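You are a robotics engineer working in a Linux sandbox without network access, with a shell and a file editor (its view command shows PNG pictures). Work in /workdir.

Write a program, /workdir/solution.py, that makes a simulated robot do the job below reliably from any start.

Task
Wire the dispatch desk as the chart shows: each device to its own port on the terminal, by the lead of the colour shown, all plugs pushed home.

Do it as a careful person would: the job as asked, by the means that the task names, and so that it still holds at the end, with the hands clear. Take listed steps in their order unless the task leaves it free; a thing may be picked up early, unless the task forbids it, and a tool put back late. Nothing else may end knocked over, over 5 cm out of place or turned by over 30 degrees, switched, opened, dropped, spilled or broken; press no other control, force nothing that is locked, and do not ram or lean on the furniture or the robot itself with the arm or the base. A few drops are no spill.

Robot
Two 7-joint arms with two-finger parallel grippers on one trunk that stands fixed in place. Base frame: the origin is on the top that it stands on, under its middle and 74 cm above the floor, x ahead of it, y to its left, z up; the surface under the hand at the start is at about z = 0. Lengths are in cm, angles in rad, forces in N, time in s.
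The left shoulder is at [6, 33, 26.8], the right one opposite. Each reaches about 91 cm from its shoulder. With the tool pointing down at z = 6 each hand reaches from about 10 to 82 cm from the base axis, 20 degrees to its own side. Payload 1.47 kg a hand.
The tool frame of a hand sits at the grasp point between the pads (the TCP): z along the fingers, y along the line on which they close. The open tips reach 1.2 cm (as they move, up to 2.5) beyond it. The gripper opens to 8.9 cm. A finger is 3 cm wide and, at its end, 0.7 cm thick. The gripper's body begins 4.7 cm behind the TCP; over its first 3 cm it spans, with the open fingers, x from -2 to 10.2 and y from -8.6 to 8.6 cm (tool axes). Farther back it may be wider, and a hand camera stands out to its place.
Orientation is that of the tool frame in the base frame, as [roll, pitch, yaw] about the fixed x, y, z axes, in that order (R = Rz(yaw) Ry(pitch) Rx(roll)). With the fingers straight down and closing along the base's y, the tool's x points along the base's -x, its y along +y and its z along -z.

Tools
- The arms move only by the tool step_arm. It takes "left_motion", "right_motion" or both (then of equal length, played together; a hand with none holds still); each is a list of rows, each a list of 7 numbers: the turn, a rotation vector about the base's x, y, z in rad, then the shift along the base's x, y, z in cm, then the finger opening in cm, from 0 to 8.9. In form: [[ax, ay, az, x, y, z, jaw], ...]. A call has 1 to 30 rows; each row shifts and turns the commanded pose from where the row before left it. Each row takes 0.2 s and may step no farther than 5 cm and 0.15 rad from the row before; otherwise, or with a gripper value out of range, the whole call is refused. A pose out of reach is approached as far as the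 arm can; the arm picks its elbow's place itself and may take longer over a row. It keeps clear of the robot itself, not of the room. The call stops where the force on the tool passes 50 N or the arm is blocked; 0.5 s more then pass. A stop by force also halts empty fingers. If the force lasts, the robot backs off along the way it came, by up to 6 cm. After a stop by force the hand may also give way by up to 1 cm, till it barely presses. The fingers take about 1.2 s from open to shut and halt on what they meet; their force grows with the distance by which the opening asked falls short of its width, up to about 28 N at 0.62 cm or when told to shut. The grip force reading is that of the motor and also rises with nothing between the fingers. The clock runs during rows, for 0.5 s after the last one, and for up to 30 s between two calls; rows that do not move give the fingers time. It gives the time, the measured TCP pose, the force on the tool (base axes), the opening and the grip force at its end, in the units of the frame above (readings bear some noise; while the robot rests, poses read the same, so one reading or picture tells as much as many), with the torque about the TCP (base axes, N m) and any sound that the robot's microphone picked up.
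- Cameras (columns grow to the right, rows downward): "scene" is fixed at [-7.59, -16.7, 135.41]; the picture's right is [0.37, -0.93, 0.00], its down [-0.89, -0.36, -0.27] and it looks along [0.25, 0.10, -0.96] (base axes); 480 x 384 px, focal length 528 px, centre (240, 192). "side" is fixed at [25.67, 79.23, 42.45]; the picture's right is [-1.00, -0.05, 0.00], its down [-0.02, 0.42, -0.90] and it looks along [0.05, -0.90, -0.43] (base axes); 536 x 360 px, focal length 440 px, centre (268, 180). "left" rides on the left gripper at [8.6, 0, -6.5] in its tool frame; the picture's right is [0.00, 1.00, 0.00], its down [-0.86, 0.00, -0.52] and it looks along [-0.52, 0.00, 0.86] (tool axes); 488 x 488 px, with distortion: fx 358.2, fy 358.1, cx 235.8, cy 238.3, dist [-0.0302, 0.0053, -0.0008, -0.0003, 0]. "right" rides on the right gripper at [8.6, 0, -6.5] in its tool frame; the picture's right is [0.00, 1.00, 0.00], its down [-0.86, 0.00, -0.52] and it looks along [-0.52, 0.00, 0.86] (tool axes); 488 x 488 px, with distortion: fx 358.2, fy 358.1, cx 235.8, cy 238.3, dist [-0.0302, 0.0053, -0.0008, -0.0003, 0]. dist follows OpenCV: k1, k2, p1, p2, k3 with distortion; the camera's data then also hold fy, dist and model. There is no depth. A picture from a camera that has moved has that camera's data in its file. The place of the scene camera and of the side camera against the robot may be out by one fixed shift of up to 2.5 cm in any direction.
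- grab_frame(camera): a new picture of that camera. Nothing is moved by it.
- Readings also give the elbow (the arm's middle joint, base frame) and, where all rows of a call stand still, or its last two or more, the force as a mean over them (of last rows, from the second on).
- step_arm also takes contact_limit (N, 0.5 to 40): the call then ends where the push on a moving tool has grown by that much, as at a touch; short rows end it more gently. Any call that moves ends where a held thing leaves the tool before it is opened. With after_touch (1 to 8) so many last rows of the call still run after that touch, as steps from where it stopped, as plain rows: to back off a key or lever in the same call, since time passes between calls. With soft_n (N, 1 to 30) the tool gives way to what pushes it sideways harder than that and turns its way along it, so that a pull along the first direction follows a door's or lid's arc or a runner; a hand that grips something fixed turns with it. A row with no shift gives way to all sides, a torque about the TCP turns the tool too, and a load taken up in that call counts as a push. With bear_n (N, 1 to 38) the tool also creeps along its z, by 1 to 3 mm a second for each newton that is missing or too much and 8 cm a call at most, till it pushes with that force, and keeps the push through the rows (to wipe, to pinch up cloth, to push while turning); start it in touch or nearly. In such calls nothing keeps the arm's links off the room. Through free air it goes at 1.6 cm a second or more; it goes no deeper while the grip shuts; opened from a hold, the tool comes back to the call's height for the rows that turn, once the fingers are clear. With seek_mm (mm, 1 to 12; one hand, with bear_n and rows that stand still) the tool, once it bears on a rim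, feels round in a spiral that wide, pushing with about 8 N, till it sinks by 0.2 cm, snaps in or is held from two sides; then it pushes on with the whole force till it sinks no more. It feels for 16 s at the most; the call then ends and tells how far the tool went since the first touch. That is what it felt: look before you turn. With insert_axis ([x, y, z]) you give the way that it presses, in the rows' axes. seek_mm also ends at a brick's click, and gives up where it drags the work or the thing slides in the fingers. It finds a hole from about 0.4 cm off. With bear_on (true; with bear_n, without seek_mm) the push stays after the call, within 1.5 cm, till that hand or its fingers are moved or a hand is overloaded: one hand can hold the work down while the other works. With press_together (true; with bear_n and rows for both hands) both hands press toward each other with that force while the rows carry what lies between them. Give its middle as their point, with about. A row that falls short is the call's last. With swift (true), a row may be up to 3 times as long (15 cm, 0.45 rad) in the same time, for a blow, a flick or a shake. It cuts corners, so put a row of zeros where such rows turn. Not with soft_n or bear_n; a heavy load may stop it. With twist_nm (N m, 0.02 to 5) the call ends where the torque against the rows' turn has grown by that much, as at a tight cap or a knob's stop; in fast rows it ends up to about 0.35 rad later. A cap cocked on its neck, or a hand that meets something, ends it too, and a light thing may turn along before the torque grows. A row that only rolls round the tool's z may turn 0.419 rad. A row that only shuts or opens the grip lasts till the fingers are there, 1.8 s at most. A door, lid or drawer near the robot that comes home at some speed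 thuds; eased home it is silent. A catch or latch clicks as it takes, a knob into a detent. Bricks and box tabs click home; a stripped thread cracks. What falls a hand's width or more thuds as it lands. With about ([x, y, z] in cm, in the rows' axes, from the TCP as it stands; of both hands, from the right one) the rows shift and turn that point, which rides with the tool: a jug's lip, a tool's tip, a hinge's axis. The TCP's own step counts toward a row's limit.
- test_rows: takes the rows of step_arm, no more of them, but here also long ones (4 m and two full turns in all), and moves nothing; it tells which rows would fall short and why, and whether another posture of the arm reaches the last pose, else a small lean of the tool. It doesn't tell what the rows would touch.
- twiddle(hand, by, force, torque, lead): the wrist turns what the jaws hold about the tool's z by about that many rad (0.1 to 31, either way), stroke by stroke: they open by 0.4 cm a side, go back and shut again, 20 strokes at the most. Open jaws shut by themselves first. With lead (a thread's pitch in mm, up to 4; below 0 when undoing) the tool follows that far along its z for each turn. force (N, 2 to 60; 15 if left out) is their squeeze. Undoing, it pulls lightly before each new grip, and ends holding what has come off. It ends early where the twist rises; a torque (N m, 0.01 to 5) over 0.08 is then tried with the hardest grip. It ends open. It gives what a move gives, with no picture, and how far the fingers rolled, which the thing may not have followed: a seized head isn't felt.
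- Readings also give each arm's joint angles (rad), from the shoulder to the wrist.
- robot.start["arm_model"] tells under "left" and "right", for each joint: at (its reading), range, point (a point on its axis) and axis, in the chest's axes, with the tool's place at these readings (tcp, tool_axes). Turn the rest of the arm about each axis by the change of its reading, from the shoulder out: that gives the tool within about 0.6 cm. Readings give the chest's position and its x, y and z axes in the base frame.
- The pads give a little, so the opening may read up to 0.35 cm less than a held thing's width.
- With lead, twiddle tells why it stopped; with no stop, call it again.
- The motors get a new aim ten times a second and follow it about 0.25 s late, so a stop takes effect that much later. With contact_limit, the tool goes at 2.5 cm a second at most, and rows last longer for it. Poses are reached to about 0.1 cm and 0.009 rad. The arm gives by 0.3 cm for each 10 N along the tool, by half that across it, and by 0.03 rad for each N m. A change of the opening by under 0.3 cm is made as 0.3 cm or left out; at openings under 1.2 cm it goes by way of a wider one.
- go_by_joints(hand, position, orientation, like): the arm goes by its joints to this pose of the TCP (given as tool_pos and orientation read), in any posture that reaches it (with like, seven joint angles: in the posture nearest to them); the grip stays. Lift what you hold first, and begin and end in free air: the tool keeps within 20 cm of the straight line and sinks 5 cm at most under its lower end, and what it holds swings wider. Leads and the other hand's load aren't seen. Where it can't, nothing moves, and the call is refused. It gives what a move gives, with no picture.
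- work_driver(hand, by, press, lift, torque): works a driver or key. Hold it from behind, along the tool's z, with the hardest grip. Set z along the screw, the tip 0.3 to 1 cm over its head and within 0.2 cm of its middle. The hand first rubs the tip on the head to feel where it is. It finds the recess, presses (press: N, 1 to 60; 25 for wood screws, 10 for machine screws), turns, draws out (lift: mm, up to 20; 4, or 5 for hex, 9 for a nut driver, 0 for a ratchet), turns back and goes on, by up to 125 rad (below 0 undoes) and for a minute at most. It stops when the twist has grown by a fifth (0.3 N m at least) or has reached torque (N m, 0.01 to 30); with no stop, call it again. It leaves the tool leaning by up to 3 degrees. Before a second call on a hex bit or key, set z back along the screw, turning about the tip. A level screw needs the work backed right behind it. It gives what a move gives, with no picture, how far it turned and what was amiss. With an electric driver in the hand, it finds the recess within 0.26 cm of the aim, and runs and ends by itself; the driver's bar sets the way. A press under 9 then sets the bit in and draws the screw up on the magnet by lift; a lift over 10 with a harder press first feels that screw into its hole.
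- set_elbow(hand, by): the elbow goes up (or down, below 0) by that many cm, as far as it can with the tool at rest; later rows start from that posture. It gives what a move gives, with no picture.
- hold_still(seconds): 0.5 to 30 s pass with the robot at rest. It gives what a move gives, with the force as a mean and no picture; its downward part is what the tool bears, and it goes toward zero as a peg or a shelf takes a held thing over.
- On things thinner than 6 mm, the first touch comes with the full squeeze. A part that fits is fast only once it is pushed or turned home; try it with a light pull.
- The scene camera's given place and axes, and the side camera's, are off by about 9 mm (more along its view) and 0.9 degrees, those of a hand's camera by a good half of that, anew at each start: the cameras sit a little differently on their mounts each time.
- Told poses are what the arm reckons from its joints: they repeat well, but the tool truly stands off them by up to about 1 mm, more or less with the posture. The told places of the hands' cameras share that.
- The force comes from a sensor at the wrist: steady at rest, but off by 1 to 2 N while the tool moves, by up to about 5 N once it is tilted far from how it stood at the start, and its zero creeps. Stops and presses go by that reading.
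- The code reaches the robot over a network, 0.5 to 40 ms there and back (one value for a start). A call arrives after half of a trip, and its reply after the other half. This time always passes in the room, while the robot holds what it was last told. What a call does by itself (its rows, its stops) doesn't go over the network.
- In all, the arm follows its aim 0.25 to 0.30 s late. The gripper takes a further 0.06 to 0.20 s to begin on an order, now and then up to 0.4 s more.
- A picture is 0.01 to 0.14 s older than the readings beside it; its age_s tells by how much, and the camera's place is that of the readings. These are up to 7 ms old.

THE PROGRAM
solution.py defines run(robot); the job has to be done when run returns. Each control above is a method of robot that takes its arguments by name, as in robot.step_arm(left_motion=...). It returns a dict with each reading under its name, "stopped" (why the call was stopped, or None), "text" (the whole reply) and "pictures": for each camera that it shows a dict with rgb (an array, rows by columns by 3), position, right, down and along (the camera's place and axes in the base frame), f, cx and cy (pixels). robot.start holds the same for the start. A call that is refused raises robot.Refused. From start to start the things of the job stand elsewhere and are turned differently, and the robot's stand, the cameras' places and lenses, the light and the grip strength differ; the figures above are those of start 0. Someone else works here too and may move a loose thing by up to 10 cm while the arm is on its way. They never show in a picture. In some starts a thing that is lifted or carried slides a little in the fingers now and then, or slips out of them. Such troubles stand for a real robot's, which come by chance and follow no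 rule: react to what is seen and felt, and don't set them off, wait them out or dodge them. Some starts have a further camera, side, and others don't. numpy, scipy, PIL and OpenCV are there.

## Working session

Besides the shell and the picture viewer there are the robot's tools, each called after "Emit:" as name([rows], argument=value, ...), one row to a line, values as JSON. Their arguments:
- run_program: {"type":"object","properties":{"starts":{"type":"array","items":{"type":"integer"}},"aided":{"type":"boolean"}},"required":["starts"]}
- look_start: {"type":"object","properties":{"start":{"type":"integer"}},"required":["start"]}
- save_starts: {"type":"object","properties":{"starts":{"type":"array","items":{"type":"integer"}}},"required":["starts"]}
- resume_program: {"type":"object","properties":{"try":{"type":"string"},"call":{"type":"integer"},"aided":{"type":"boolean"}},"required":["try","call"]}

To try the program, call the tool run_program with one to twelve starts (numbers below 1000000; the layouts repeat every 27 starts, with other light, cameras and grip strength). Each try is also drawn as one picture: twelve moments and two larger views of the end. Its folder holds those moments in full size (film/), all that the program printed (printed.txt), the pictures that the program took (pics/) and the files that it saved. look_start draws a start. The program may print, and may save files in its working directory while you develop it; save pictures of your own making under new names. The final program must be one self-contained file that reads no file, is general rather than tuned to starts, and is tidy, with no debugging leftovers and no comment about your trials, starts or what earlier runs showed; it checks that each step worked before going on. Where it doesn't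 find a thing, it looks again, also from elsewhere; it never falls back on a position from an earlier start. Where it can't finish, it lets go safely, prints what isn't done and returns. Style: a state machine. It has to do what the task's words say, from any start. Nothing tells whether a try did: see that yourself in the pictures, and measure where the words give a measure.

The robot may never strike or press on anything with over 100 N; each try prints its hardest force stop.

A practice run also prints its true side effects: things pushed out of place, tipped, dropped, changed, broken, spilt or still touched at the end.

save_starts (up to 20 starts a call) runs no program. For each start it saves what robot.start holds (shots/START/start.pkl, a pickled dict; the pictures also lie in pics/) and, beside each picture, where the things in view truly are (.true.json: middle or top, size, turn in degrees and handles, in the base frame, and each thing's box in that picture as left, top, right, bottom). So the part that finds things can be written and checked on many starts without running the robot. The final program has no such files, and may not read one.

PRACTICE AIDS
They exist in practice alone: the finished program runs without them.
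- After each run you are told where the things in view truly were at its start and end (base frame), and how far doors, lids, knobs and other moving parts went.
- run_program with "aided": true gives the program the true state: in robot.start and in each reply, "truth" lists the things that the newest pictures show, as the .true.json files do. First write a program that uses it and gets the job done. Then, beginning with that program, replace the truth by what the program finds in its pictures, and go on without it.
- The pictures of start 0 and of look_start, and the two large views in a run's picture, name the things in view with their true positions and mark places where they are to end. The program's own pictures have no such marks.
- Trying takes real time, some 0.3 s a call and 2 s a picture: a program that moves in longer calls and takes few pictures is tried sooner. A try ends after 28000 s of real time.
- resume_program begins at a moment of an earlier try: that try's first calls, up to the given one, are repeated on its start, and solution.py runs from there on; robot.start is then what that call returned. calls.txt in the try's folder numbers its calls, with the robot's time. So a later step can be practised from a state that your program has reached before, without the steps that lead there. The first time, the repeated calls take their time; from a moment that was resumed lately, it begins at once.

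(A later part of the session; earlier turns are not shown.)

```bash
cd /workdir; cat src/d_sockets.py src/b_view.py
```

```text
# ------------------------------------------------------------------------------------ sockets

@dataclass(eq=False)
class Socket:
    place: np.ndarray
    kind: str
    colour: str = ""
    filled: bool = False
    snapped: bool = False
    presses: int = 0
    misses: int = 0          # how often its plug would not go in since it was last turned over
    sense: int = 1           # the way in which its plug is turned over next


@dataclass
class Row:
    """The row of devices, known by its sockets from left to right."""
    sockets: list

    @property
    def face_x(self):
        return np.median([socket.place[0] for socket in self.sockets])

    @property
    def span(self):
        return self.sockets[-1].place[1] - 6.0, self.sockets[0].place[1] + 7.0

    @property
    def middle(self):
        return np.mean(self.span)

    def overhang(self, points):
        """How far points lie outside the part of the desk on which a lead is safe from the edges."""
        return np.max([self.span[0] - 7 - points[..., 1], points[..., 1] - self.span[1] - 10, 8 - points[..., 0]], 0)

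    def of(self, colour):
        return [socket for socket in self.sockets if socket.colour == colour]


def opening_outline(grey, centre, reach):
    """The middle and the size, in pixels, of the dark opening round a point of a picture."""
    spots, band, size = np.arange(0, reach, 0.5), np.linspace(-0.14, 0.14, 7) * reach, np.zeros(2)
    for axis, (out, across) in enumerate((np.eye(2), np.eye(2)[::-1])):
        uv = centre + np.array([spots, -spots])[:, None, :, None] * out + band[:, None, None] * across
        slopes = ndimage.gaussian_filter1d(sample(grey, uv).mean(1), 2.5, order=1, mode="nearest")
        edges, _ = edge_offsets(slopes, spots)
        centre, size[axis] = centre + out * (edges[0] - edges[1]) / 2, edges.sum()
    return centre, size


def socket_sightings(view, face_x, middle_y, half_span):
    """Dark openings of a socket's size on the devices' fronts, as (point, kind, contrast)."""
    cell = 0.04
    ys, zs = np.arange(middle_y - half_span, middle_y + half_span, cell), np.arange(1.0, 6.5, cell)
    grid = np.stack(np.broadcast_arrays(face_x, ys[None], zs[:, None]), -1)
    grey = view.warp(view.rgb.astype(np.float32).mean(2), grid)
    shade = np.log(grey + 15)
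    scores = []
    for kind, (width, height) in SOCKET_SIZE.items():
        inner = 0.6 if kind == "round" else 0.8
        size = [int(inner * side / cell) // 2 * 2 + 1 for side in (width, height)]
        inside = cv2.blur(shade, size)
        spread = np.sqrt(np.maximum(cv2.blur(shade ** 2, size) - inside ** 2, 0))
        beside, above = cv2.blur(shade, (5, size[1])), cv2.blur(shade, (size[0], 5))
        across, up = int((width / 2 + 0.22) / cell), int((height / 2 + 0.22) / cell)
        around = np.min([np.roll(beside, across, 1), np.roll(beside, -across, 1),
                         np.roll(above, up, 0), np.roll(above, -up, 0)], 0)
        scores.append(around - inside - spread)
    usable = cv2.erode(view.warp(view.clear_of_fingers(), grid), np.ones((37, 49)), borderValue=0)
    best = np.max(scores, 0) * usable
    found = []
    for row, col in np.argwhere((best > 0.12) & (best == ndimage.maximum_filter(best, (25, 45)))):
        centre, size = opening_outline(grey, np.array([col, row], float), 0.95 / cell)
        kind = min(SOCKET_SIZE, key=lambda name: np.linalg.norm(size * cell - SOCKET_SIZE[name]))
        point = np.array([face_x, ys[0] + centre[0] * cell, zs[0] + centre[1] * cell])
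        found.append((point, kind, best[row, col]))
    return found


def locate_sockets(views):
    """The sockets that the views show, from left to right, by stereo along the row of devices."""
    face_x = np.mean([view.onto_plane(view.centre, 2, 3.0)[0] for view in views])
    for search in (7.0, 1.0):
        seen = [(view.place, point, kind, contrast) for view in views
                for point, kind, contrast in socket_sightings(view, face_x, view.place[1], 14.0)]
        if len(seen) < 2:
            return []
        eyes, points, kinds, contrasts = (np.array(column) for column in zip(*seen))

        def on_face(x):
            return eyes + (points - eyes) * ((x - eyes[:, :1]) / (points - eyes)[:, :1])

        def agreement(x):
            gaps = np.linalg.norm((on_face(x)[:, None] - on_face(x)[None]) * [0, 1, 0.5], axis=2)
            return np.sum(np.exp(-(gaps / 0.25) ** 2) * (kinds[:, None] == kinds[None]))

        face_x = max(face_x + np.arange(-search, search, 0.02), key=agreement)
    points = on_face(face_x)
    level = max(points[:, 2], key=lambda z: contrasts @ (np.abs(points[:, 2] - z) < 0.25))
    unused = np.abs(points[:, 2] - level) < 0.5
    sockets = []
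    for index in np.argsort(-contrasts):
        if unused[index]:
            same = unused & (np.abs(points[:, 1] - points[index, 1]) < 1.0)
            unused &= ~same
            kind = max(SOCKET_SIZE, key=lambda name: contrasts[same & (kinds == name)].sum())
            sockets.append((contrasts[same].sum(), Socket(np.median(points[same], 0), kind)))
    strongest = sorted(sockets, key=lambda entry: -entry[0])[:2 * len(COLOURS)]
    return sorted((socket for _, socket in strongest), key=lambda socket: -socket.place[1])


def split_row(sockets):
    """The terminal's evenly spaced ports and the devices' sockets, or None if the row isn't whole."""
    count = len(COLOURS)
    for first in range(len(sockets) - count + 1):
        ports = sockets[first:first + count]
        gaps = -np.diff([port.place[1] for port in ports])
        devices = sockets[:first] + sockets[first + count:]
        if np.all(np.abs(gaps - PORT_PITCH) < 0.5) and sorted(s.kind for s in ports) == sorted(s.kind for s in devices):
            return ports, devices
    return None

# ------------------------------------------------------------------------------------ cameras

class View:
    """A picture of a hand camera. seat is the camera's told place on the tool, mount how it truly sits."""

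    def __init__(self, picture, seat, mount, opening):
        self.rgb = np.asarray(picture["rgb"])
        self.opening = opening
        self.focal = np.array([picture["f"], picture.get("fy", picture["f"])], float)
        self.centre = np.array([picture["cx"], picture["cy"]], float)
        self.dist = np.array(picture.get("dist", np.zeros(5)), float)
        told = np.array([picture["right"], picture["down"], picture["along"]], float)
        self.tool_axes = Rotation.from_matrix(told.T @ CAMERA_AXES).as_matrix()
        self.tool_place = np.array(picture["position"], float) - self.tool_axes @ seat
        self.set_mount(mount)

    def set_mount(self, mount):
        """mount: shift and rotation vector of the camera against its nominal pose, in its own axes."""
        self.place = self.from_tool(CAMERA_PLACE + mount[:3] @ CAMERA_AXES)
        self.axes = Rotation.from_rotvec(mount[3:6]).as_matrix().T @ CAMERA_AXES @ self.tool_axes.T

    def from_tool(self, points):
        return self.tool_place + points @ self.tool_axes.T

    def project(self, points):
        local = (points - self.place) @ self.axes.T
        depth = np.maximum(local[..., 2], 1e-3)
        x, y = np.clip(local[..., 0] / depth, -1.5, 1.5), np.clip(local[..., 1] / depth, -1.5, 1.5)
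        k1, k2, p1, p2, k3 = self.dist
        r2 = x * x + y * y
        gain = 1 + r2 * (k1 + r2 * (k2 + r2 * k3))
        bent = np.stack([x * gain + 2 * p1 * x * y + p2 * (r2 + 2 * x * x),
                         y * gain + 2 * p2 * x * y + p1 * (r2 + 2 * y * y)], -1)
        return bent * self.focal + self.centre

    def rays(self, uv):
        matrix = np.array([[self.focal[0], 0, self.centre[0]], [0, self.focal[1], self.centre[1]], [0, 0, 1]])
        flat = cv2.undistortPoints(np.asarray(uv, float).reshape(-1, 1, 2), matrix, self.dist)[:, 0]
        return (np.c_[flat, np.ones(len(flat))] @ self.axes).reshape(np.shape(uv)[:-1] + (3,))

    def onto_plane(self, uv, axis, level):
        rays = self.rays(uv)
        return self.place + rays * ((level - self.place[axis]) / rays[..., axis])[..., None]

    def warp(self, image, points):
        uv = self.project(points).astype(np.float32)
        return cv2.remap(image, uv[..., 0], uv[..., 1], cv2.INTER_LINEAR)

    def clear_of_fingers(self, margin=0.15):
        """Mask of the pixels that the hand's own fingers don't cover."""
        mask = np.ones(self.rgb.shape[:2], np.uint8)
        blocks = (((-1.6, 1.6), (0.0, 0.72), (-4.0, 0.0)), ((-0.8, 0.8), (0.7, 1.45), (-4.0, -0.8)),
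                  ((-1.7, 1.7), (0.4, 2.1), (-5.2, -3.5)), ((-1.7, 1.7), (1.0, 4.5), (-7.5, -5.0)))
        for sign in (1, -1):
            for spans in blocks:
                grown = [(low - margin, high + margin) for low, high in spans]
                corners = np.stack(np.meshgrid(*grown), -1).reshape(-1, 3)
                corners = (corners + [0, self.opening / 2, tip_reach(self.opening)]) * [1, sign, 1]
                outline = cv2.convexHull(self.project(self.from_tool(corners)).astype(np.int32))
                cv2.fillConvexPoly(mask, outline, 0)
        mask[:2], mask[-2:], mask[:, :2], mask[:, -2:] = 0, 0, 0, 0
        return mask


def edge_offsets(strength, spots):
    """Where each row of strength peaks, to a fraction of the spacing of spots, and how high."""
    rows = np.arange(len(strength))
    best = np.clip(strength.argmax(1), 1, len(spots) - 2)
    before, peak, after = (strength[rows, best + k] for k in (-1, 0, 1))
    shift = np.clip(0.5 * (before - after) / np.minimum(before - 2 * peak + after, -1e-9), -1, 1)
    inner = (peak >= before) & (peak >= after)
    return spots[best] + shift * (spots[1] - spots[0]), peak * inner


# Outline edges of one finger, from the middle of its pad's tip: ends and outward direction.
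FINGER_EDGES = (((1.498, 0.30, 0.018), (1.498, 0.58, 0.018), (0, 0, 1)),
                ((-1.1, 0.0, 0.026), (1.0, 0.0, 0.026), (0, -1, 1)),
                ((-1.469, 0.007, -3.2), (-1.469, 0.007, -0.35), (0, -1, 0)),
                ((1.588, 0.689, -1.1), (1.588, 0.689, -0.35), (0, 1, 0)))


def finger_outline(view, opening):
    """Points on the fingers' outline in the picture, with their outward normals."""
    points, along, outward = [], [], []
    for sign in (1, -1):
        mirror = np.array([1, sign, 1])
        for start, end, normal in FINGER_EDGES:
            count = max(6, int(np.linalg.norm(np.subtract(end, start)) / 0.15))
            points.append((np.linspace(start, end, count) + [0, opening / 2, tip_reach(opening)]) * mirror)
            along.append(np.tile(np.subtract(end, start) * mirror, (count, 1)))
            outward.append(np.tile(normal * mirror, (count, 1)))
    points, along, outward = np.vstack(points), np.vstack(along), np.vstack(outward)
    uv = view.project(view.from_tool(points))
    tangent = view.project(view.from_tool(points + 0.01 * along)) - uv
    normals = np.c_[-tangent[:, 1], tangent[:, 0]] / np.linalg.norm(tangent, axis=1, keepdims=True)
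    normals *= np.sign(np.sum(normals * (view.project(view.from_tool(points + 0.01 * outward)) - uv), 1))[:, None]
    return points, uv, normals


def calibrate_mount(views):
    """Find how a hand's camera sits on its mount from the outline of the hand's black fingers."""
    greys = [view.rgb.astype(np.float32).mean(2) for view in views]
    steps = np.arange(-1.8, 1.81, 0.12)
    shifts = np.stack(np.meshgrid(steps, steps, steps), -1).reshape(-1, 3)
    score = np.zeros(len(shifts))
    for view, grey in zip(views, greys):
        view.set_mount(np.zeros(6))
        points, _, normals = finger_outline(view, view.opening)
        shade = np.log(cv2.GaussianBlur(grey, (0, 0), 2.0) + 10)
        uv = view.project(view.from_tool(points[::3])[None] - (shifts @ view.axes)[:, None])
        contrast = sample(shade, uv + 4 * normals[::3], 0) - sample(shade, uv - 4 * normals[::3], 0)
        score += np.clip(contrast, -0.3, 0.6).mean(1)
    guess = np.r_[shifts[score.argmax()], np.zeros(3 + len(views))]
    smooth = [cv2.GaussianBlur(grey, (0, 0), 0.8) for grey in greys]

    def outlines(params):
        for view, slack in zip(views, params[6:]):
            view.set_mount(params[:6])
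            yield finger_outline(view, view.opening + slack)[1:]

    for reach in (7, 4, 2.5):
        spots = np.arange(-reach, reach + 0.01, 0.5)
        seen = []
        for grey, (uv, normals) in zip(smooth, outlines(guess)):
            profile = sample(grey, uv[:, None] + spots[:, None] * normals[:, None], 3)
            offsets, peaks = edge_offsets(np.gradient(profile, axis=1), spots)
            good = (peaks > 3) & (uv.min(1) > reach) & (uv.max(1) < len(grey) - reach)
            seen.append((uv + offsets[:, None] * normals, normals, good))

        def misfit(params):
            gaps = np.concatenate([np.sum((uv - found) * normals, 1)[good]
                                   for (uv, _), (found, normals, good) in zip(outlines(params), seen)])
            robust = np.sign(gaps) * np.sqrt(np.log1p((gaps / (0.12 * reach)) ** 2))
            return np.r_[robust / 2, params[:3] / 0.6, params[3:6] / 0.005, params[6:] / 0.03]

        fit = least_squares(misfit, guess, x_scale=np.r_[[0.1] * 3, [0.005] * 3, [0.03] * len(views)])
        guess = fit.x
    for view in views:
        view.set_mount(guess[:6])
    total = sum(len(good) for _, _, good in seen)
    return guess[:6], np.sum(np.abs(fit.fun[:-len(guess)]) < 0.5) / total
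```

```bash
cd /workdir; cat src/e_leads.py
```

```text
# ------------------------------------------------------------------------------ colours, chart

HUES = {"red": (2, 20), "yellow": (47, 20), "green": (135, 38), "blue": (220, 30)}
TINTS = {"red": (1, -0.6, -0.4), "yellow": (0.4, 0.6, -1), "green": (-0.6, 1, -0.4),
         "blue": (-0.8, -0.2, 1), "white": (0.2, 0.3, 0.5)}


def balanced(view):
    """The picture with the colour cast of its mostly grey background taken out."""
    rgb = view.rgb.astype(np.float32)
    lit = rgb[::4, ::4][rgb[::4, ::4].min(2) > 55] if rgb.min(2).max() > 55 else rgb.reshape(-1, 3) + 1
    cast = np.median(lit / lit.mean(1, keepdims=True), 0)
    return rgb / cast


def colour_maps(view):
    """For each colour of lead, how much each pixel looks like it, from 0 to 1."""
    rgb = cv2.GaussianBlur(balanced(view), (0, 0), 0.6)
    hue = cv2.cvtColor(rgb, cv2.COLOR_RGB2HSV)[..., 0]
    saturation = (rgb.max(2) - rgb.min(2)) / (rgb.max(2) + 25)
    vivid = np.clip((saturation - 0.16) / 0.2, 0, 1)
    maps = {colour: vivid * (np.abs((hue - middle + 180) % 360 - 180) < width)
            for colour, (middle, width) in HUES.items()}
    pale = rgb.min(2)
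    desk = cv2.medianBlur(np.clip(rgb.mean(2), 0, 255).astype(np.uint8), 61).astype(np.float32)
    maps["white"] = np.clip((pale / (desk + 1) - 1.06) / 0.16, 0, 1) * (1 - vivid)
    return maps


def read_chart(view, face_x):
    """The chart's coloured lines, in the order of their devices and in the order of their ports."""
    rows, cols = np.mgrid[:view.rgb.shape[0], :view.rgb.shape[1]]
    spots = view.onto_plane(np.stack([cols, rows], -1), 0, face_x + 22)
    maps = colour_maps(view)
    on_chart = (view.clear_of_fingers(0.0) > 0) & (spots[..., 2] > 3)
    tops, feet = {}, {}
    for colour in HUES:
        labels, count = ndimage.label((maps[colour] > 0.6) & on_chart)
        sizes = np.bincount(labels.ravel(), minlength=count + 1)
        sizes[0] = 0
        line = spots[sizes[labels] >= max(40, 0.15 * sizes.max())]
        if len(line) == 0 or np.ptp(line[:, 2]) < 4:
            return None
        tops[colour] = np.median(line[line[:, 2] > line[:, 2].max() - 0.8], 0)
        feet[colour] = np.median(line[line[:, 2] < line[:, 2].min() + 0.8], 0)
    for ends in (tops, feet):
        if np.ptp([end[2] for end in ends.values()]) > 2.0:
            return None
    return [sorted(HUES, key=lambda colour: -ends[colour][1]) for ends in (tops, feet)]


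def assign_colours(ports, devices, chart):
    """Give each socket its lead's colour; the round ones take the chart's one white line."""
    for sockets, order in zip((devices, ports), chart):
        others = [socket for socket in sockets if socket.kind != "round"]
        if len(others) != len(order):
            return False
        for socket in sockets:
            socket.colour = "white"
        for socket, colour in zip(others, order):
            socket.colour = colour
    kinds = {port.colour: port.kind for port in ports}
    return all(device.kind == kinds[device.colour] for device in devices)


# -------------------------------------------------------------------------------------- plugs

@dataclass
class Plug:
    """The body of a plug; the columns of axes point along its nose, to its left and up."""
    centre: np.ndarray
    axes: np.ndarray
    quality: float = 0.0
    socket: Socket = None

    @property
    def heading(self):
        return np.arctan2(self.axes[1, 0], self.axes[0, 0])

    def changed(self, change):
        """The plug shifted and turned by a change given in its own axes."""
        return Plug(self.centre + self.axes @ change[:3],
                    self.axes @ Rotation.from_rotvec(change[3:]).as_matrix())

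    def seen_from(self, tool):
        """The plug in the frame of a tool that stands in a pose."""
        axes = tool_axes(*tool[3:])
        return Plug((self.centre - tool[:3]) @ axes, axes.T @ self.axes)


def seated_plug(socket):
    return Plug(socket.place - [BODY_HALF[0], 0, 0], np.eye(3), 1.0, socket)


def body_outline(plug, view):
    """Points on the outline of a plug's body in its own axes, and their normals in the picture."""
    eye = (view.place - plug.centre) @ plug.axes
    inner = BODY_HALF - BODY_ROUNDING
    points, normals = [], []
    for along in range(3):
        first, second = (along + 1) % 3, (along + 2) % 3
        for signs in ((1, 1), (1, -1), (-1, 1), (-1, -1)):
            corner, out = np.zeros(3), np.zeros(3)
            corner[[first, second]] = signs * inner[[first, second]]
            facing = signs * (eye - corner)[[first, second]]
            if facing[0] * facing[1] >= 0:
                continue
            out[[first, second]] = signs * np.abs(facing[::-1]) / np.linalg.norm(facing)
            shares = np.linspace(-0.9, 0.9, int(10 * inner[along]) + 2)
            line = corner + BODY_ROUNDING * out + np.outer(shares * inner[along], np.eye(3)[along])
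            if along == 1 and corner[0] < 0:
                line = line[np.abs(line[:, 1]) > 0.33]
            uv = view.project(plug.centre + line @ plug.axes.T)
            run = (uv[-1] - uv[0]) / max(np.linalg.norm(uv[-1] - uv[0]), 1e-6)
            normal = np.array([-run[1], run[0]])
            normal *= np.sign(normal @ (uv[0] - view.project(plug.centre)))
            points.append(line)
            normals.append(np.tile(normal, (len(line), 1)))
    return np.vstack(points), np.vstack(normals)


def fit_plug(views, colour, guess, spread):
    """Fit a plug's body to its outline in the views.

    spread says how far the guess may be out: along, across, up, roll, pitch, yaw.
    """
    spread = np.array(spread, float)
    tints = [cv2.GaussianBlur(balanced(view) @ np.float32(TINTS[colour]), (0, 0), 0.7) for view in views]
    masks = [view.clear_of_fingers(-0.03) for view in views]
    scales = [view.focal[0] / np.linalg.norm(view.place - guess.centre) for view in views]
    trials = np.random.default_rng(0).uniform(-2, 2, (2500, 6)) * spread
    turns = Rotation.from_rotvec(trials[:, 3:]).as_matrix()
    score = np.zeros(len(trials))
    for view, tint, scale in zip(views, tints, scales):
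        points, normals = (part[::2] for part in body_outline(guess, view))
        uv = view.project(guess.centre + (trials[:, None, :3] + points @ turns.transpose(0, 2, 1)) @ guess.axes.T)
        drop = sample(tint, uv - 0.22 * scale * normals, 0) - sample(tint, uv + 0.22 * scale * normals, 0)
        score += np.tanh(drop / 50).mean(1)
    change = trials[np.argmax(score / len(views) - 0.01 * np.sum((trials / spread) ** 2, 1))]
    for reach in (0.35, 0.25, 0.15):
        plug, seen = guess.changed(change), []
        for view, tint, mask, scale in zip(views, tints, masks, scales):
            points, normals = body_outline(plug, view)
            uv = view.project(plug.centre + points @ plug.axes.T)
            spots = np.arange(-1, 1.01, 0.5 / max(reach * scale, 2)) * max(reach * scale, 2)
            profile = sample(tint, uv[:, None] + spots[:, None] * normals[:, None])
            offsets, peaks = edge_offsets(-np.gradient(profile, axis=1), spots)
            shown = sample(mask, uv, 0) > 0
            seen.append((points, uv + offsets[:, None] * normals, normals, shown, shown & (peaks > 1.2)))

        def misfit(params):
            body = guess.changed(params)
            gaps = np.concatenate([np.sum((view.project(body.centre + points @ body.axes.T) - found) * normals, 1)[good]
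                                   / max(0.2 * reach * scale, 0.6)
                                   for view, scale, (points, found, normals, _, good) in zip(views, scales, seen)])
            return np.r_[np.sign(gaps) * np.sqrt(np.log1p(gaps ** 2)), params / spread]

        fit = least_squares(misfit, change, x_scale=spread, max_nfev=20)
        change = fit.x
    plug = guess.changed(change)
    plug.quality = np.sum(np.abs(fit.fun[:-6]) < 1.0) / max(sum(entry[3].sum() for entry in seen), 20)
    return plug


def fit_lying_plug(view, colour, guess):
    """Fit a plug on the desk, where it lies flat unless its cable holds it up on an edge."""
    flat = fit_plug([view], colour, guess, (0.35, 0.35, 0.1, 0.02, 0.06, 0.08))
    if flat.quality > 0.5:
        return flat
    rolled = [fit_plug([view], colour, guess.changed(np.array([0, 0, 0.25, roll, 0, 0])), (0.35, 0.35, 0.1, 0.15, 0.1, 0.12))
              for roll in (0.6, -0.6)]
    return max([flat, *(plug for plug in rolled if plug.quality > 0.55)], key=lambda plug: plug.quality)


def fit_gripped_plug(view, colour, guess):
    """Fit a plug that sits between the fingers, where it can only slide and tilt.

    In the hand's shade a white plug is as grey as what lies behind it, so it is fitted to the
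    three edges that run across it, whichever side of them is brighter.
    """
    if colour != "white":
        return fit_plug([view], colour, guess, (0.3, 0.02, 0.25, 0.01, 0.08, 0.02))
    shade = np.log(cv2.GaussianBlur(view.rgb.astype(np.float32), (0, 0), 0.7) + 10)
    coarse, fine = np.linspace(-3, 3, 19), np.linspace(-3, 3, 49)
    trials = np.stack(np.meshgrid(coarse, 0, fine, 0, coarse, 0), -1).reshape(-1, 6)
    changes = trials * [0.3, 0, 0.25, 0, 0.09, 0]
    turns = Rotation.from_rotvec(changes[:, 3:]).as_matrix()
    contrasts = []
    for along, up in ((1.39, 0.78), (-1.44, 0.74), (-1.43, -0.75)):
        edge = np.array([(along, sign * aside, up) for sign in (1, -1) for aside in (0.43, 0.5, 0.58, 0.65)])
        uv = view.project(guess.centre + (changes[:, None, :3] + edge @ turns.transpose(0, 2, 1)) @ guess.axes.T)
        step = np.linalg.norm([np.mean(sample(channel, uv + [0, 1.5]) - sample(channel, uv - [0, 1.5]), 1)
                               for channel in cv2.split(shade)], axis=0)
        contrasts.append(step / (step + 0.08))
    best = np.argmax(np.sum(contrasts, 0) - 0.15 * np.log1p(trials ** 2 / 2).sum(1))
    plug = guess.changed(changes[best] - [0, 0, 0.08, 0, 0, 0])
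    plug.quality = np.mean(contrasts, 0)[best]
    return plug


# -------------------------------------------------------------------------------------- leads

@dataclass(eq=False)
class Lead:
    """A lead as seen: the plugs for its left and right socket, the way between them, and what lies on it."""
    colour: str
    plugs: list
    path: np.ndarray
    under: set = field(default_factory=set)

    @property
    def loose_ends(self):
        return [end for end in (0, 1) if self.plugs[end].socket is None]

    @property
    def seated_ends(self):
        return [end for end in (0, 1) if self.plugs[end].socket is not None]

    @property
    def length(self):
        return np.linalg.norm(np.diff(self.path, axis=0), axis=1).sum()

    @cached_property
    def nodes(self):
        return resampled(self.path[:, :2], count=NODES)

    @cached_property
    def solid(self):
        """Points all along the cable and round the plugs' bodies."""
        rim = np.array([(along, aside, 0.6) for along in np.linspace(-1.3, 2.3, 7) for aside in (-0.6, 0.6)])
        return np.vstack([self.path, *(plug.centre + rim @ plug.axes.T for plug in self.plugs)])


def cable_offset(view, colour, spot):
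    """The sideways shift that brings a spot (x, y, heading) onto the cable, or None if none is near."""
    across = np.arange(-1.0, 1.01, 0.1)
    points = (np.r_[spot[:2], 0.3] + np.linspace(-1.2, 1.2, 9)[:, None, None] * unit(spot[2])
              + across[:, None] * unit(spot[2] + np.pi / 2))
    shown = sample(colour_maps(view)[colour], view.project(points))
    if np.mean(shown.max(1) > 0.4) < 0.7:
        return None
    return np.average(across, weights=shown.sum(0)) * unit(spot[2] + np.pi / 2)


class DeskMap:
    """The desk top from above, pieced together from views, as one map for each colour."""

    CELL = 0.1

    def __init__(self, views, row):
        self.views = views
        self.origin = np.array([-8.0, row.middle - 75.0])
        self.grid = np.stack(np.meshgrid(np.arange(580), np.arange(1500), indexing="ij"), -1) * self.CELL + self.origin
        self.maps = [colour_maps(view) for view in views]
        self.masks = [self.desk_mask(view, row) for view in views]
        self.cables, self.source = self.layer(CABLE_RADIUS)
        self.bodies, _ = self.layer(1.3)

    @staticmethod
    def desk_mask(view, row):
        """Where the view shows the desk rather than the fingers, the devices or the robot's feet."""
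        mask = view.clear_of_fingers()
        ring = np.array([unit(angle) for angle in np.linspace(0, 2 * np.pi, 16)])
        solids = [np.stack(np.meshgrid([row.face_x - 0.15, row.face_x + 25], row.span, [0, 12]), -1).reshape(-1, 3)]
        for foot, radius in FEET:
            solids.append(np.vstack([np.r_[foot, z] + (radius + 0.4) * ring for z in range(0, 33, 4)]))
        for corners in solids:
            corners = corners[(corners - view.place) @ view.axes[2] > 3]
            if len(corners) > 2:
                local = (corners - view.place) @ view.axes.T
                uv = local[:, :2] / local[:, 2:] * view.focal * 0.99 + view.centre
                cv2.fillConvexPoly(mask, cv2.convexHull(uv.astype(np.int32)), 0)
        return mask

    def layer(self, height):
        """The colour maps on a level plane, each spot taken from the view nearest to it."""
        layers = {colour: np.zeros(self.grid.shape[:2], np.float32) for colour in COLOURS}
        source, nearest = np.full(self.grid.shape[:2], -1), np.full(self.grid.shape[:2], np.inf)
        for index, (view, maps, mask) in enumerate(zip(self.views, self.maps, self.masks)):
            strip = np.s_[:, slice(*np.searchsorted(self.grid[0, :, 1], view.place[1] + np.array([-32, 32])))]
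            points = np.concatenate([self.grid[strip], np.full(self.grid[strip].shape[:2] + (1,), height)], 2)
            if points.size == 0:
                continue
            uv = view.project(points).astype(np.float32)
            distance = np.linalg.norm(points - view.place, axis=2)
            better = (cv2.remap(mask, uv, None, cv2.INTER_NEAREST) > 0) & (distance < nearest[strip])
            nearest[strip][better], source[strip][better] = distance[better], index
            for colour in COLOURS:
                layers[colour][strip][better] = cv2.remap(maps[colour], uv, None, cv2.INTER_LINEAR)[better]
        return layers, source

    def at(self, layer, points, order=1):
        return sample(layer, ((points[..., :2] - self.origin) / self.CELL)[..., ::-1], order)

    def loose_plugs(self, colour, seated):
        """Blobs of a plug's size and colour, the best first, fitted but not yet pointed."""
        layer = self.bodies[colour]
        blur = cv2.GaussianBlur(layer, (0, 0), 0.7 / self.CELL)
        body = np.stack(np.meshgrid(np.linspace(-1.4, 1.4, 15), np.linspace(-0.7, 0.7, 8)), -1).reshape(-1, 2)
        shifts = np.stack(np.meshgrid(*[np.linspace(-0.8, 0.8, 9)] * 2), -1).reshape(-1, 2)
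        headings = np.radians(np.arange(0, 180, 10))
        turned = np.array([body @ spin("z", heading)[:2, :2].T for heading in headings])
        beside = np.array([(body[:15] * [1, 0] + [0, side]) @ spin("z", heading)[:2, :2].T
                           for heading in headings for side in (1.5, -1.5)]).reshape(len(headings), -1, 2)
        blobs = []
        for spot in self.grid[(blur > 0.36) & (blur == cv2.dilate(blur, np.ones((25, 25))))]:
            centres = (spot + shifts)[:, None, None]
            score = self.at(layer, centres + turned).mean(2) - 0.5 * self.at(layer, centres + beside).mean(2)
            shift, turn = np.unravel_index(score.argmax(), score.shape)
            centre = np.r_[spot + shifts[shift], BODY_HALF[2]]
            if score.max() > 0.45 and all(np.linalg.norm((centre - plug.centre)[:2]) > 3.5 for plug in seated):
                blobs.append((score.max(), Plug(centre, spin("z", headings[turn]))))
        plugs = []
        for score, guess in sorted(blobs, key=lambda blob: -blob[0])[:4]:
            plug = fit_plug(self.views_of(guess.centre), colour, guess, (0.2, 0.2, 0.12, 0.02, 0.06, 0.08))
            plug.quality = (plug.quality + score) / 2
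            if plug.quality > 0.45 and all(np.linalg.norm(plug.centre - other.centre) > 1.4 for other in plugs):
                plugs.append(plug)
        return sorted(plugs, key=lambda plug: -plug.quality)

    def views_of(self, point):
        """The two nearest views that show a point."""
        def rank(view):
            return np.linalg.norm(view.place - point) + 100 * (sample(view.clear_of_fingers(0.4), view.project(point[None]), 0)[0] == 0)
        return sorted(self.views, key=rank)[:2]

    def heights(self, points, seated):
        """How high a cable runs at the points, given its seated plugs."""
        heights = np.full(points.shape[:-1], CABLE_RADIUS)
        for plug in seated:
            distance = np.linalg.norm(points - plug.centre[:2] + [BOOT_END, 0], axis=-1)
            heights = np.maximum(heights, plug.centre[2] * np.exp(-(distance / SAG_LENGTH) ** 2))
        return heights

    def shown(self, colour, points):
        """How much points in space look like a colour, each in the view that is nearest to it."""
        sources, values = self.at(self.source, points, 0), np.zeros(len(points))
        for index, view in enumerate(self.views):
            values[sources == index] = sample(self.maps[index][colour], view.project(points[sources == index]))
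        return values

    def trace(self, colour, seated, start, end=None):
        """The cable's way from start to end or as far as it shows, and the share of it that shows."""
        own = cv2.resize(self.cables[colour], None, fx=0.5, fy=0.5, interpolation=cv2.INTER_AREA)
        grid = self.grid[::2, ::2] + self.CELL / 2
        heights = self.heights(grid, seated)
        aloft = heights > CABLE_RADIUS
        own[aloft] = self.shown(colour, np.c_[grid[aloft], heights[aloft]])
        hidden = np.max([*self.cables.values(), self.source < 0], 0)[::2, ::2]
        cost = 1 / (0.03 + 0.12 * hidden + own)
        index = np.arange(cost.size).reshape(cost.shape)
        links = [(index[:-1], index[1:], 1.0), (index[:, :-1], index[:, 1:], 1.0),
                 (index[:-1, :-1], index[1:, 1:], 1.414), (index[:-1, 1:], index[1:, :-1], 1.414)]
        heads, tails = (np.concatenate([link[side].ravel() for link in links]) for side in (0, 1))
        lengths = np.concatenate([np.full(link[0].size, link[2]) for link in links])
        graph = sparse.csr_matrix((lengths * (cost.flat[heads] + cost.flat[tails]), (heads, tails)), (cost.size,) * 2)

        def cell(point):
            return np.ravel_multi_index(((point[:2] - self.origin) / (2 * self.CELL)).astype(int), cost.shape, "clip")

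        first = cell(start)
        costs, before = dijkstra(graph, False, first, return_predecessors=True)
        before[first] = first
        steps, ancestor = (index.ravel() != first) * 1, before
        for _ in range(10):
            steps, ancestor = steps + steps[ancestor], ancestor[ancestor]
        nodes = [np.argmax(steps * (own.ravel() > 0.5) * (costs < 6 * steps)) if end is None else cell(end)]
        while nodes[-1] != first:
            nodes.append(before[nodes[-1]])
        path = ndimage.gaussian_filter1d(grid.reshape(-1, 2)[nodes[::-1]], 2.5, axis=0, mode="nearest")
        return resampled(path, 0.2), np.mean(own.flat[nodes] > 0.3)

    def find_lead(self, colour, sockets):
        """The lead that belongs in the two sockets, or None. A plug that is hidden is guessed, with quality 0."""
        seated = [seated_plug(socket) for socket in sockets if socket.filled]
        plugs = seated + (self.loose_plugs(colour, seated) if len(seated) < 2 else [])
        ends = [plug.centre - BOOT_END * plug.axes[:, 0] * (plug.socket is not None) for plug in plugs]
        for other in [*range(1, len(plugs)), None] if plugs else []:
            path, shown = self.trace(colour, seated, ends[0], None if other is None else ends[other])
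            if shown > 0.6 and len(path) > 80:
                break
        else:
            return None
        if other is None:
            heading = np.arctan2(*(path[-1] - path[-12])[::-1])
            plugs = [plugs[0], Plug(np.r_[path[-1], BODY_HALF[2]], spin("z", heading))]
        else:
            plugs = [plugs[0], plugs[other]]
        path = np.c_[path, self.heights(path, seated)]
        if plugs[0].socket is sockets[1] or (not seated and plugs[0].centre[1] < plugs[1].centre[1]):
            plugs, path = plugs[::-1], path[::-1]
        under = {other for other in COLOURS if other != colour and np.any(
            (self.shown(colour, path) < 0.3) & (self.shown(other, path) > 0.6))}
        for plug, way in zip(plugs, (path, path[::-1])):
            if not plug.socket:
                way[:, 2] = np.maximum(way[:, 2], plug.centre[2] * np.exp(-(0.2 * np.arange(len(way)) / 7) ** 2))
                if (way[18] - plug.centre)[:2] @ plug.axes[:2, 0] > 0:
                    plug.axes = plug.axes * [-1, -1, 1]
        first, last = (10 if plug.socket else 20 for plug in plugs)
        boots = [plug.centre - BOOT_END * plug.axes[:, 0] for plug in plugs]
        path = np.vstack([plugs[0].centre, boots[0], path[first:-last], boots[1], plugs[1].centre])
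        return Lead(colour, plugs, resampled(path, 0.25), under)


def resampled(path, spacing=None, count=None):
    """A path with evenly spaced points: about spacing apart, or so many."""
    run = np.r_[0, np.cumsum(np.linalg.norm(np.diff(path, axis=0), axis=1))]
    marks = np.linspace(0, run[-1], count or max(2, int(round(run[-1] / spacing)) + 1))
    return np.stack([np.interp(marks, run, column) for column in path.T], 1)
```

```bash
cd /workdir; cat dev/ed.py dev/mock.sh dev/build.py; sed -n 1,200p dev/t_plan.py; cat dev/t_move.py
```

```text
def sub(path, *pairs):
    path='/workdir/'+path; s=open(path).read()
    for a,b in pairs:
        if isinstance(a,tuple):
            i=s.index(a[0]); j=s.index(a[1],i) if a[1] else len(s); s=s[:i]+b+s[j:]
        else:
            assert a in s,(path,a); s=s.replace(a,b)
    open(path,'w').write(s)
# mock.sh name 'patch code'
export OMP_NUM_THREADS=1 OPENBLAS_NUM_THREADS=1 PATCH="$2"; cd /workdir
(python3 dev/t_plan.py $(seq 0 2 26) > /tmp/$1.a 2>&1 &  python3 dev/t_plan.py $(seq 1 2 25) > /tmp/$1.b 2>&1; wait); cat /tmp/$1.a /tmp/$1.b | sort -n > /tmp/$1.txt; grep moves /tmp/$1.txt
"""build.py [extra files...]: concatenates src/*.py and the given dev files into solution.py"""
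import sys, glob
files = sorted(glob.glob('/workdir/src/*.py')) + sys.argv[1:]
open('/workdir/solution.py', 'w').write(''.join(open(f).read() for f in files))
import sys,time; sys.path.insert(0,'dev')
from data import *
S=lib(); np.set_printoptions(precision=1,suppress=True,linewidth=200)
LAY=pickle.load(open('dev/lay.pkl','rb')); exec(os.environ.get('PATCH',''))
def plot(row,leads,mv=None,res=0.3):
    im=np.full((int(44/res),int(130/res),3),90,np.uint8); px=lambda p:(int((row.middle+65-p[1])/res),int((43-p[0])/res))
    cv2.rectangle(im,px((39,row.span[1])),px((43,row.span[0])),(160,160,160),-1)
    for f,r in S.FEET: cv2.circle(im,px(f),int(r/res),(200,200,200),1)
    for l in sorted(leads,key=lambda l:-len(l.under)):
        cv2.polylines(im,[np.array([px(p) for p in l.path])],False,COL[l.colour],1,cv2.LINE_AA)
        for p in l.plugs: cv2.line(im,px(p.centre-1.2*p.axes[:,0]),px(p.centre+1.2*p.axes[:,0]),COL[l.colour],4)
    if mv is not None:
        cv2.polylines(im,[np.array([px(p) for p in mv.way])],False,(255,0,255),1)
        cv2.polylines(im,[np.array([px(p) for p in mv.shape])],False,(0,0,0),1)
    return im
def apply(row,leads,mv):
    l=mv.lead; sh=mv.shape.copy(); plugs=[]
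    for e in (0,1):
        d=sh[0]-sh[1] if e==0 else sh[-1]-sh[-2]
        p=l.plugs[e] if l.plugs[e].socket else S.Plug(np.r_[sh[-e],0.8],S.spin('z',np.arctan2(d[1],d[0])),1.0)
        if mv.socket is row.of(l.colour)[e]:
            p=S.seated_plug(mv.socket); w=np.clip(1-np.abs(np.arange(13)-12*e)/7,0,1); sh+=w[:,None]*(p.centre[:2]-sh[-e])
        plugs.append(p)
    path=S.resampled(sh,0.25); run=.25*np.arange(len(path)); h=np.full(len(path),.2)
    for p,d in zip(plugs,(run,run[::-1])): h=np.maximum(h,p.centre[2]*np.exp(-(d/10)**2))
    old=l; l=S.Lead(l.colour,plugs,np.c_[path,h],l.under); leads[[x is old for x in leads].index(True)]=l
    for o in leads:
        if o is l: continue
        cross=S.cKDTree(o.path[:,:2]).query(path)[0].min()<0.4
        if not cross: l.under.discard(o.colour); o.under.discard(l.colour)
        elif o.colour not in l.under: o.under.add(l.colour)
def buried(leads):
    n=''
    for l in leads:
        for o in leads:
            if l.loose_ends and o.seated_ends and o.colour in l.under:
                c=l.path[S.cKDTree(o.path[:,:2]).query(l.path[:,:2])[0]<0.5]
                if len(c): n+='*' if c[:,0].max()>28 else '.'
    return n
if __name__=='__main__':
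    ims=[]; tot=bur=0
    for i in map(int,sys.argv[1:]):
        row,leads=LAY[i]; out=[]; t=time.time(); sb=[]
        for k in range(30):
            ms=S.Planner(row,leads,sb).moves()
            if not ms: break
            m=ms[0]; ims.append(plot(row,leads,m)); apply(row,leads,m); b=buried(leads); tot+=1; bur+=b.count('*')
            if not m.socket: sb.append(S.Setback(m,0.2,False))
            out.append(f"{m.lead.colour[0]}{'I' if m.socket else 'p' if m.plug else 'c'}{abs(round(np.degrees(m.style.get('roll',0)))) or ''}{'(%.1f)'%m.cost if m.cost>0.3 else ''}{b}")
        ims.append(plot(row,leads)); print(i,' '.join(out),'%.0fs'%(time.time()-t),flush=True)
    print('moves',tot,'buried',bur)
    if len(sys.argv)<4: montage(ims[:40],4,1.0,'dev/v/m.png',labels=range(99))
"""t_move.py RUN MOVE [code]: the best moves that the present planner finds in a logged state"""
import sys,time; sys.path.insert(0,'/workdir/dev')
from seq import *
S=lib(); np.set_printoptions(precision=0,suppress=True,linewidth=200)
d,row,leads=load(S,f'/workdir/runs/{sys.argv[1]}/m{int(sys.argv[2]):02d}.pkl')
for l in leads:
    for p in l.plugs: p.quality=1.0
keep=lambda m:True
exec(sys.argv[3] if len(sys.argv)>3 else '')
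t=time.time(); ms=[m for m in S.Planner(row,leads,[]).moves() if keep(m)]; seen=set()
for m in ms:
    tag=f"{m.lead.colour[0]}{'I' if m.socket else 'T' if m.turn_for else 'p' if m.plug else 'c'}{m.hand[0].upper()}"; key=(tag,tuple(m.spot[:2].round()))
    if key not in seen and len(seen)<10: seen.add(key); print(tag,'%.2f'%m.cost,(m.way*[1,1,57.3]).round().tolist(),'roll %.0f lift %.1f'%(np.degrees(m.style.get('roll',0)),m.lift))
print('%.1fs'%(time.time()-t))
```

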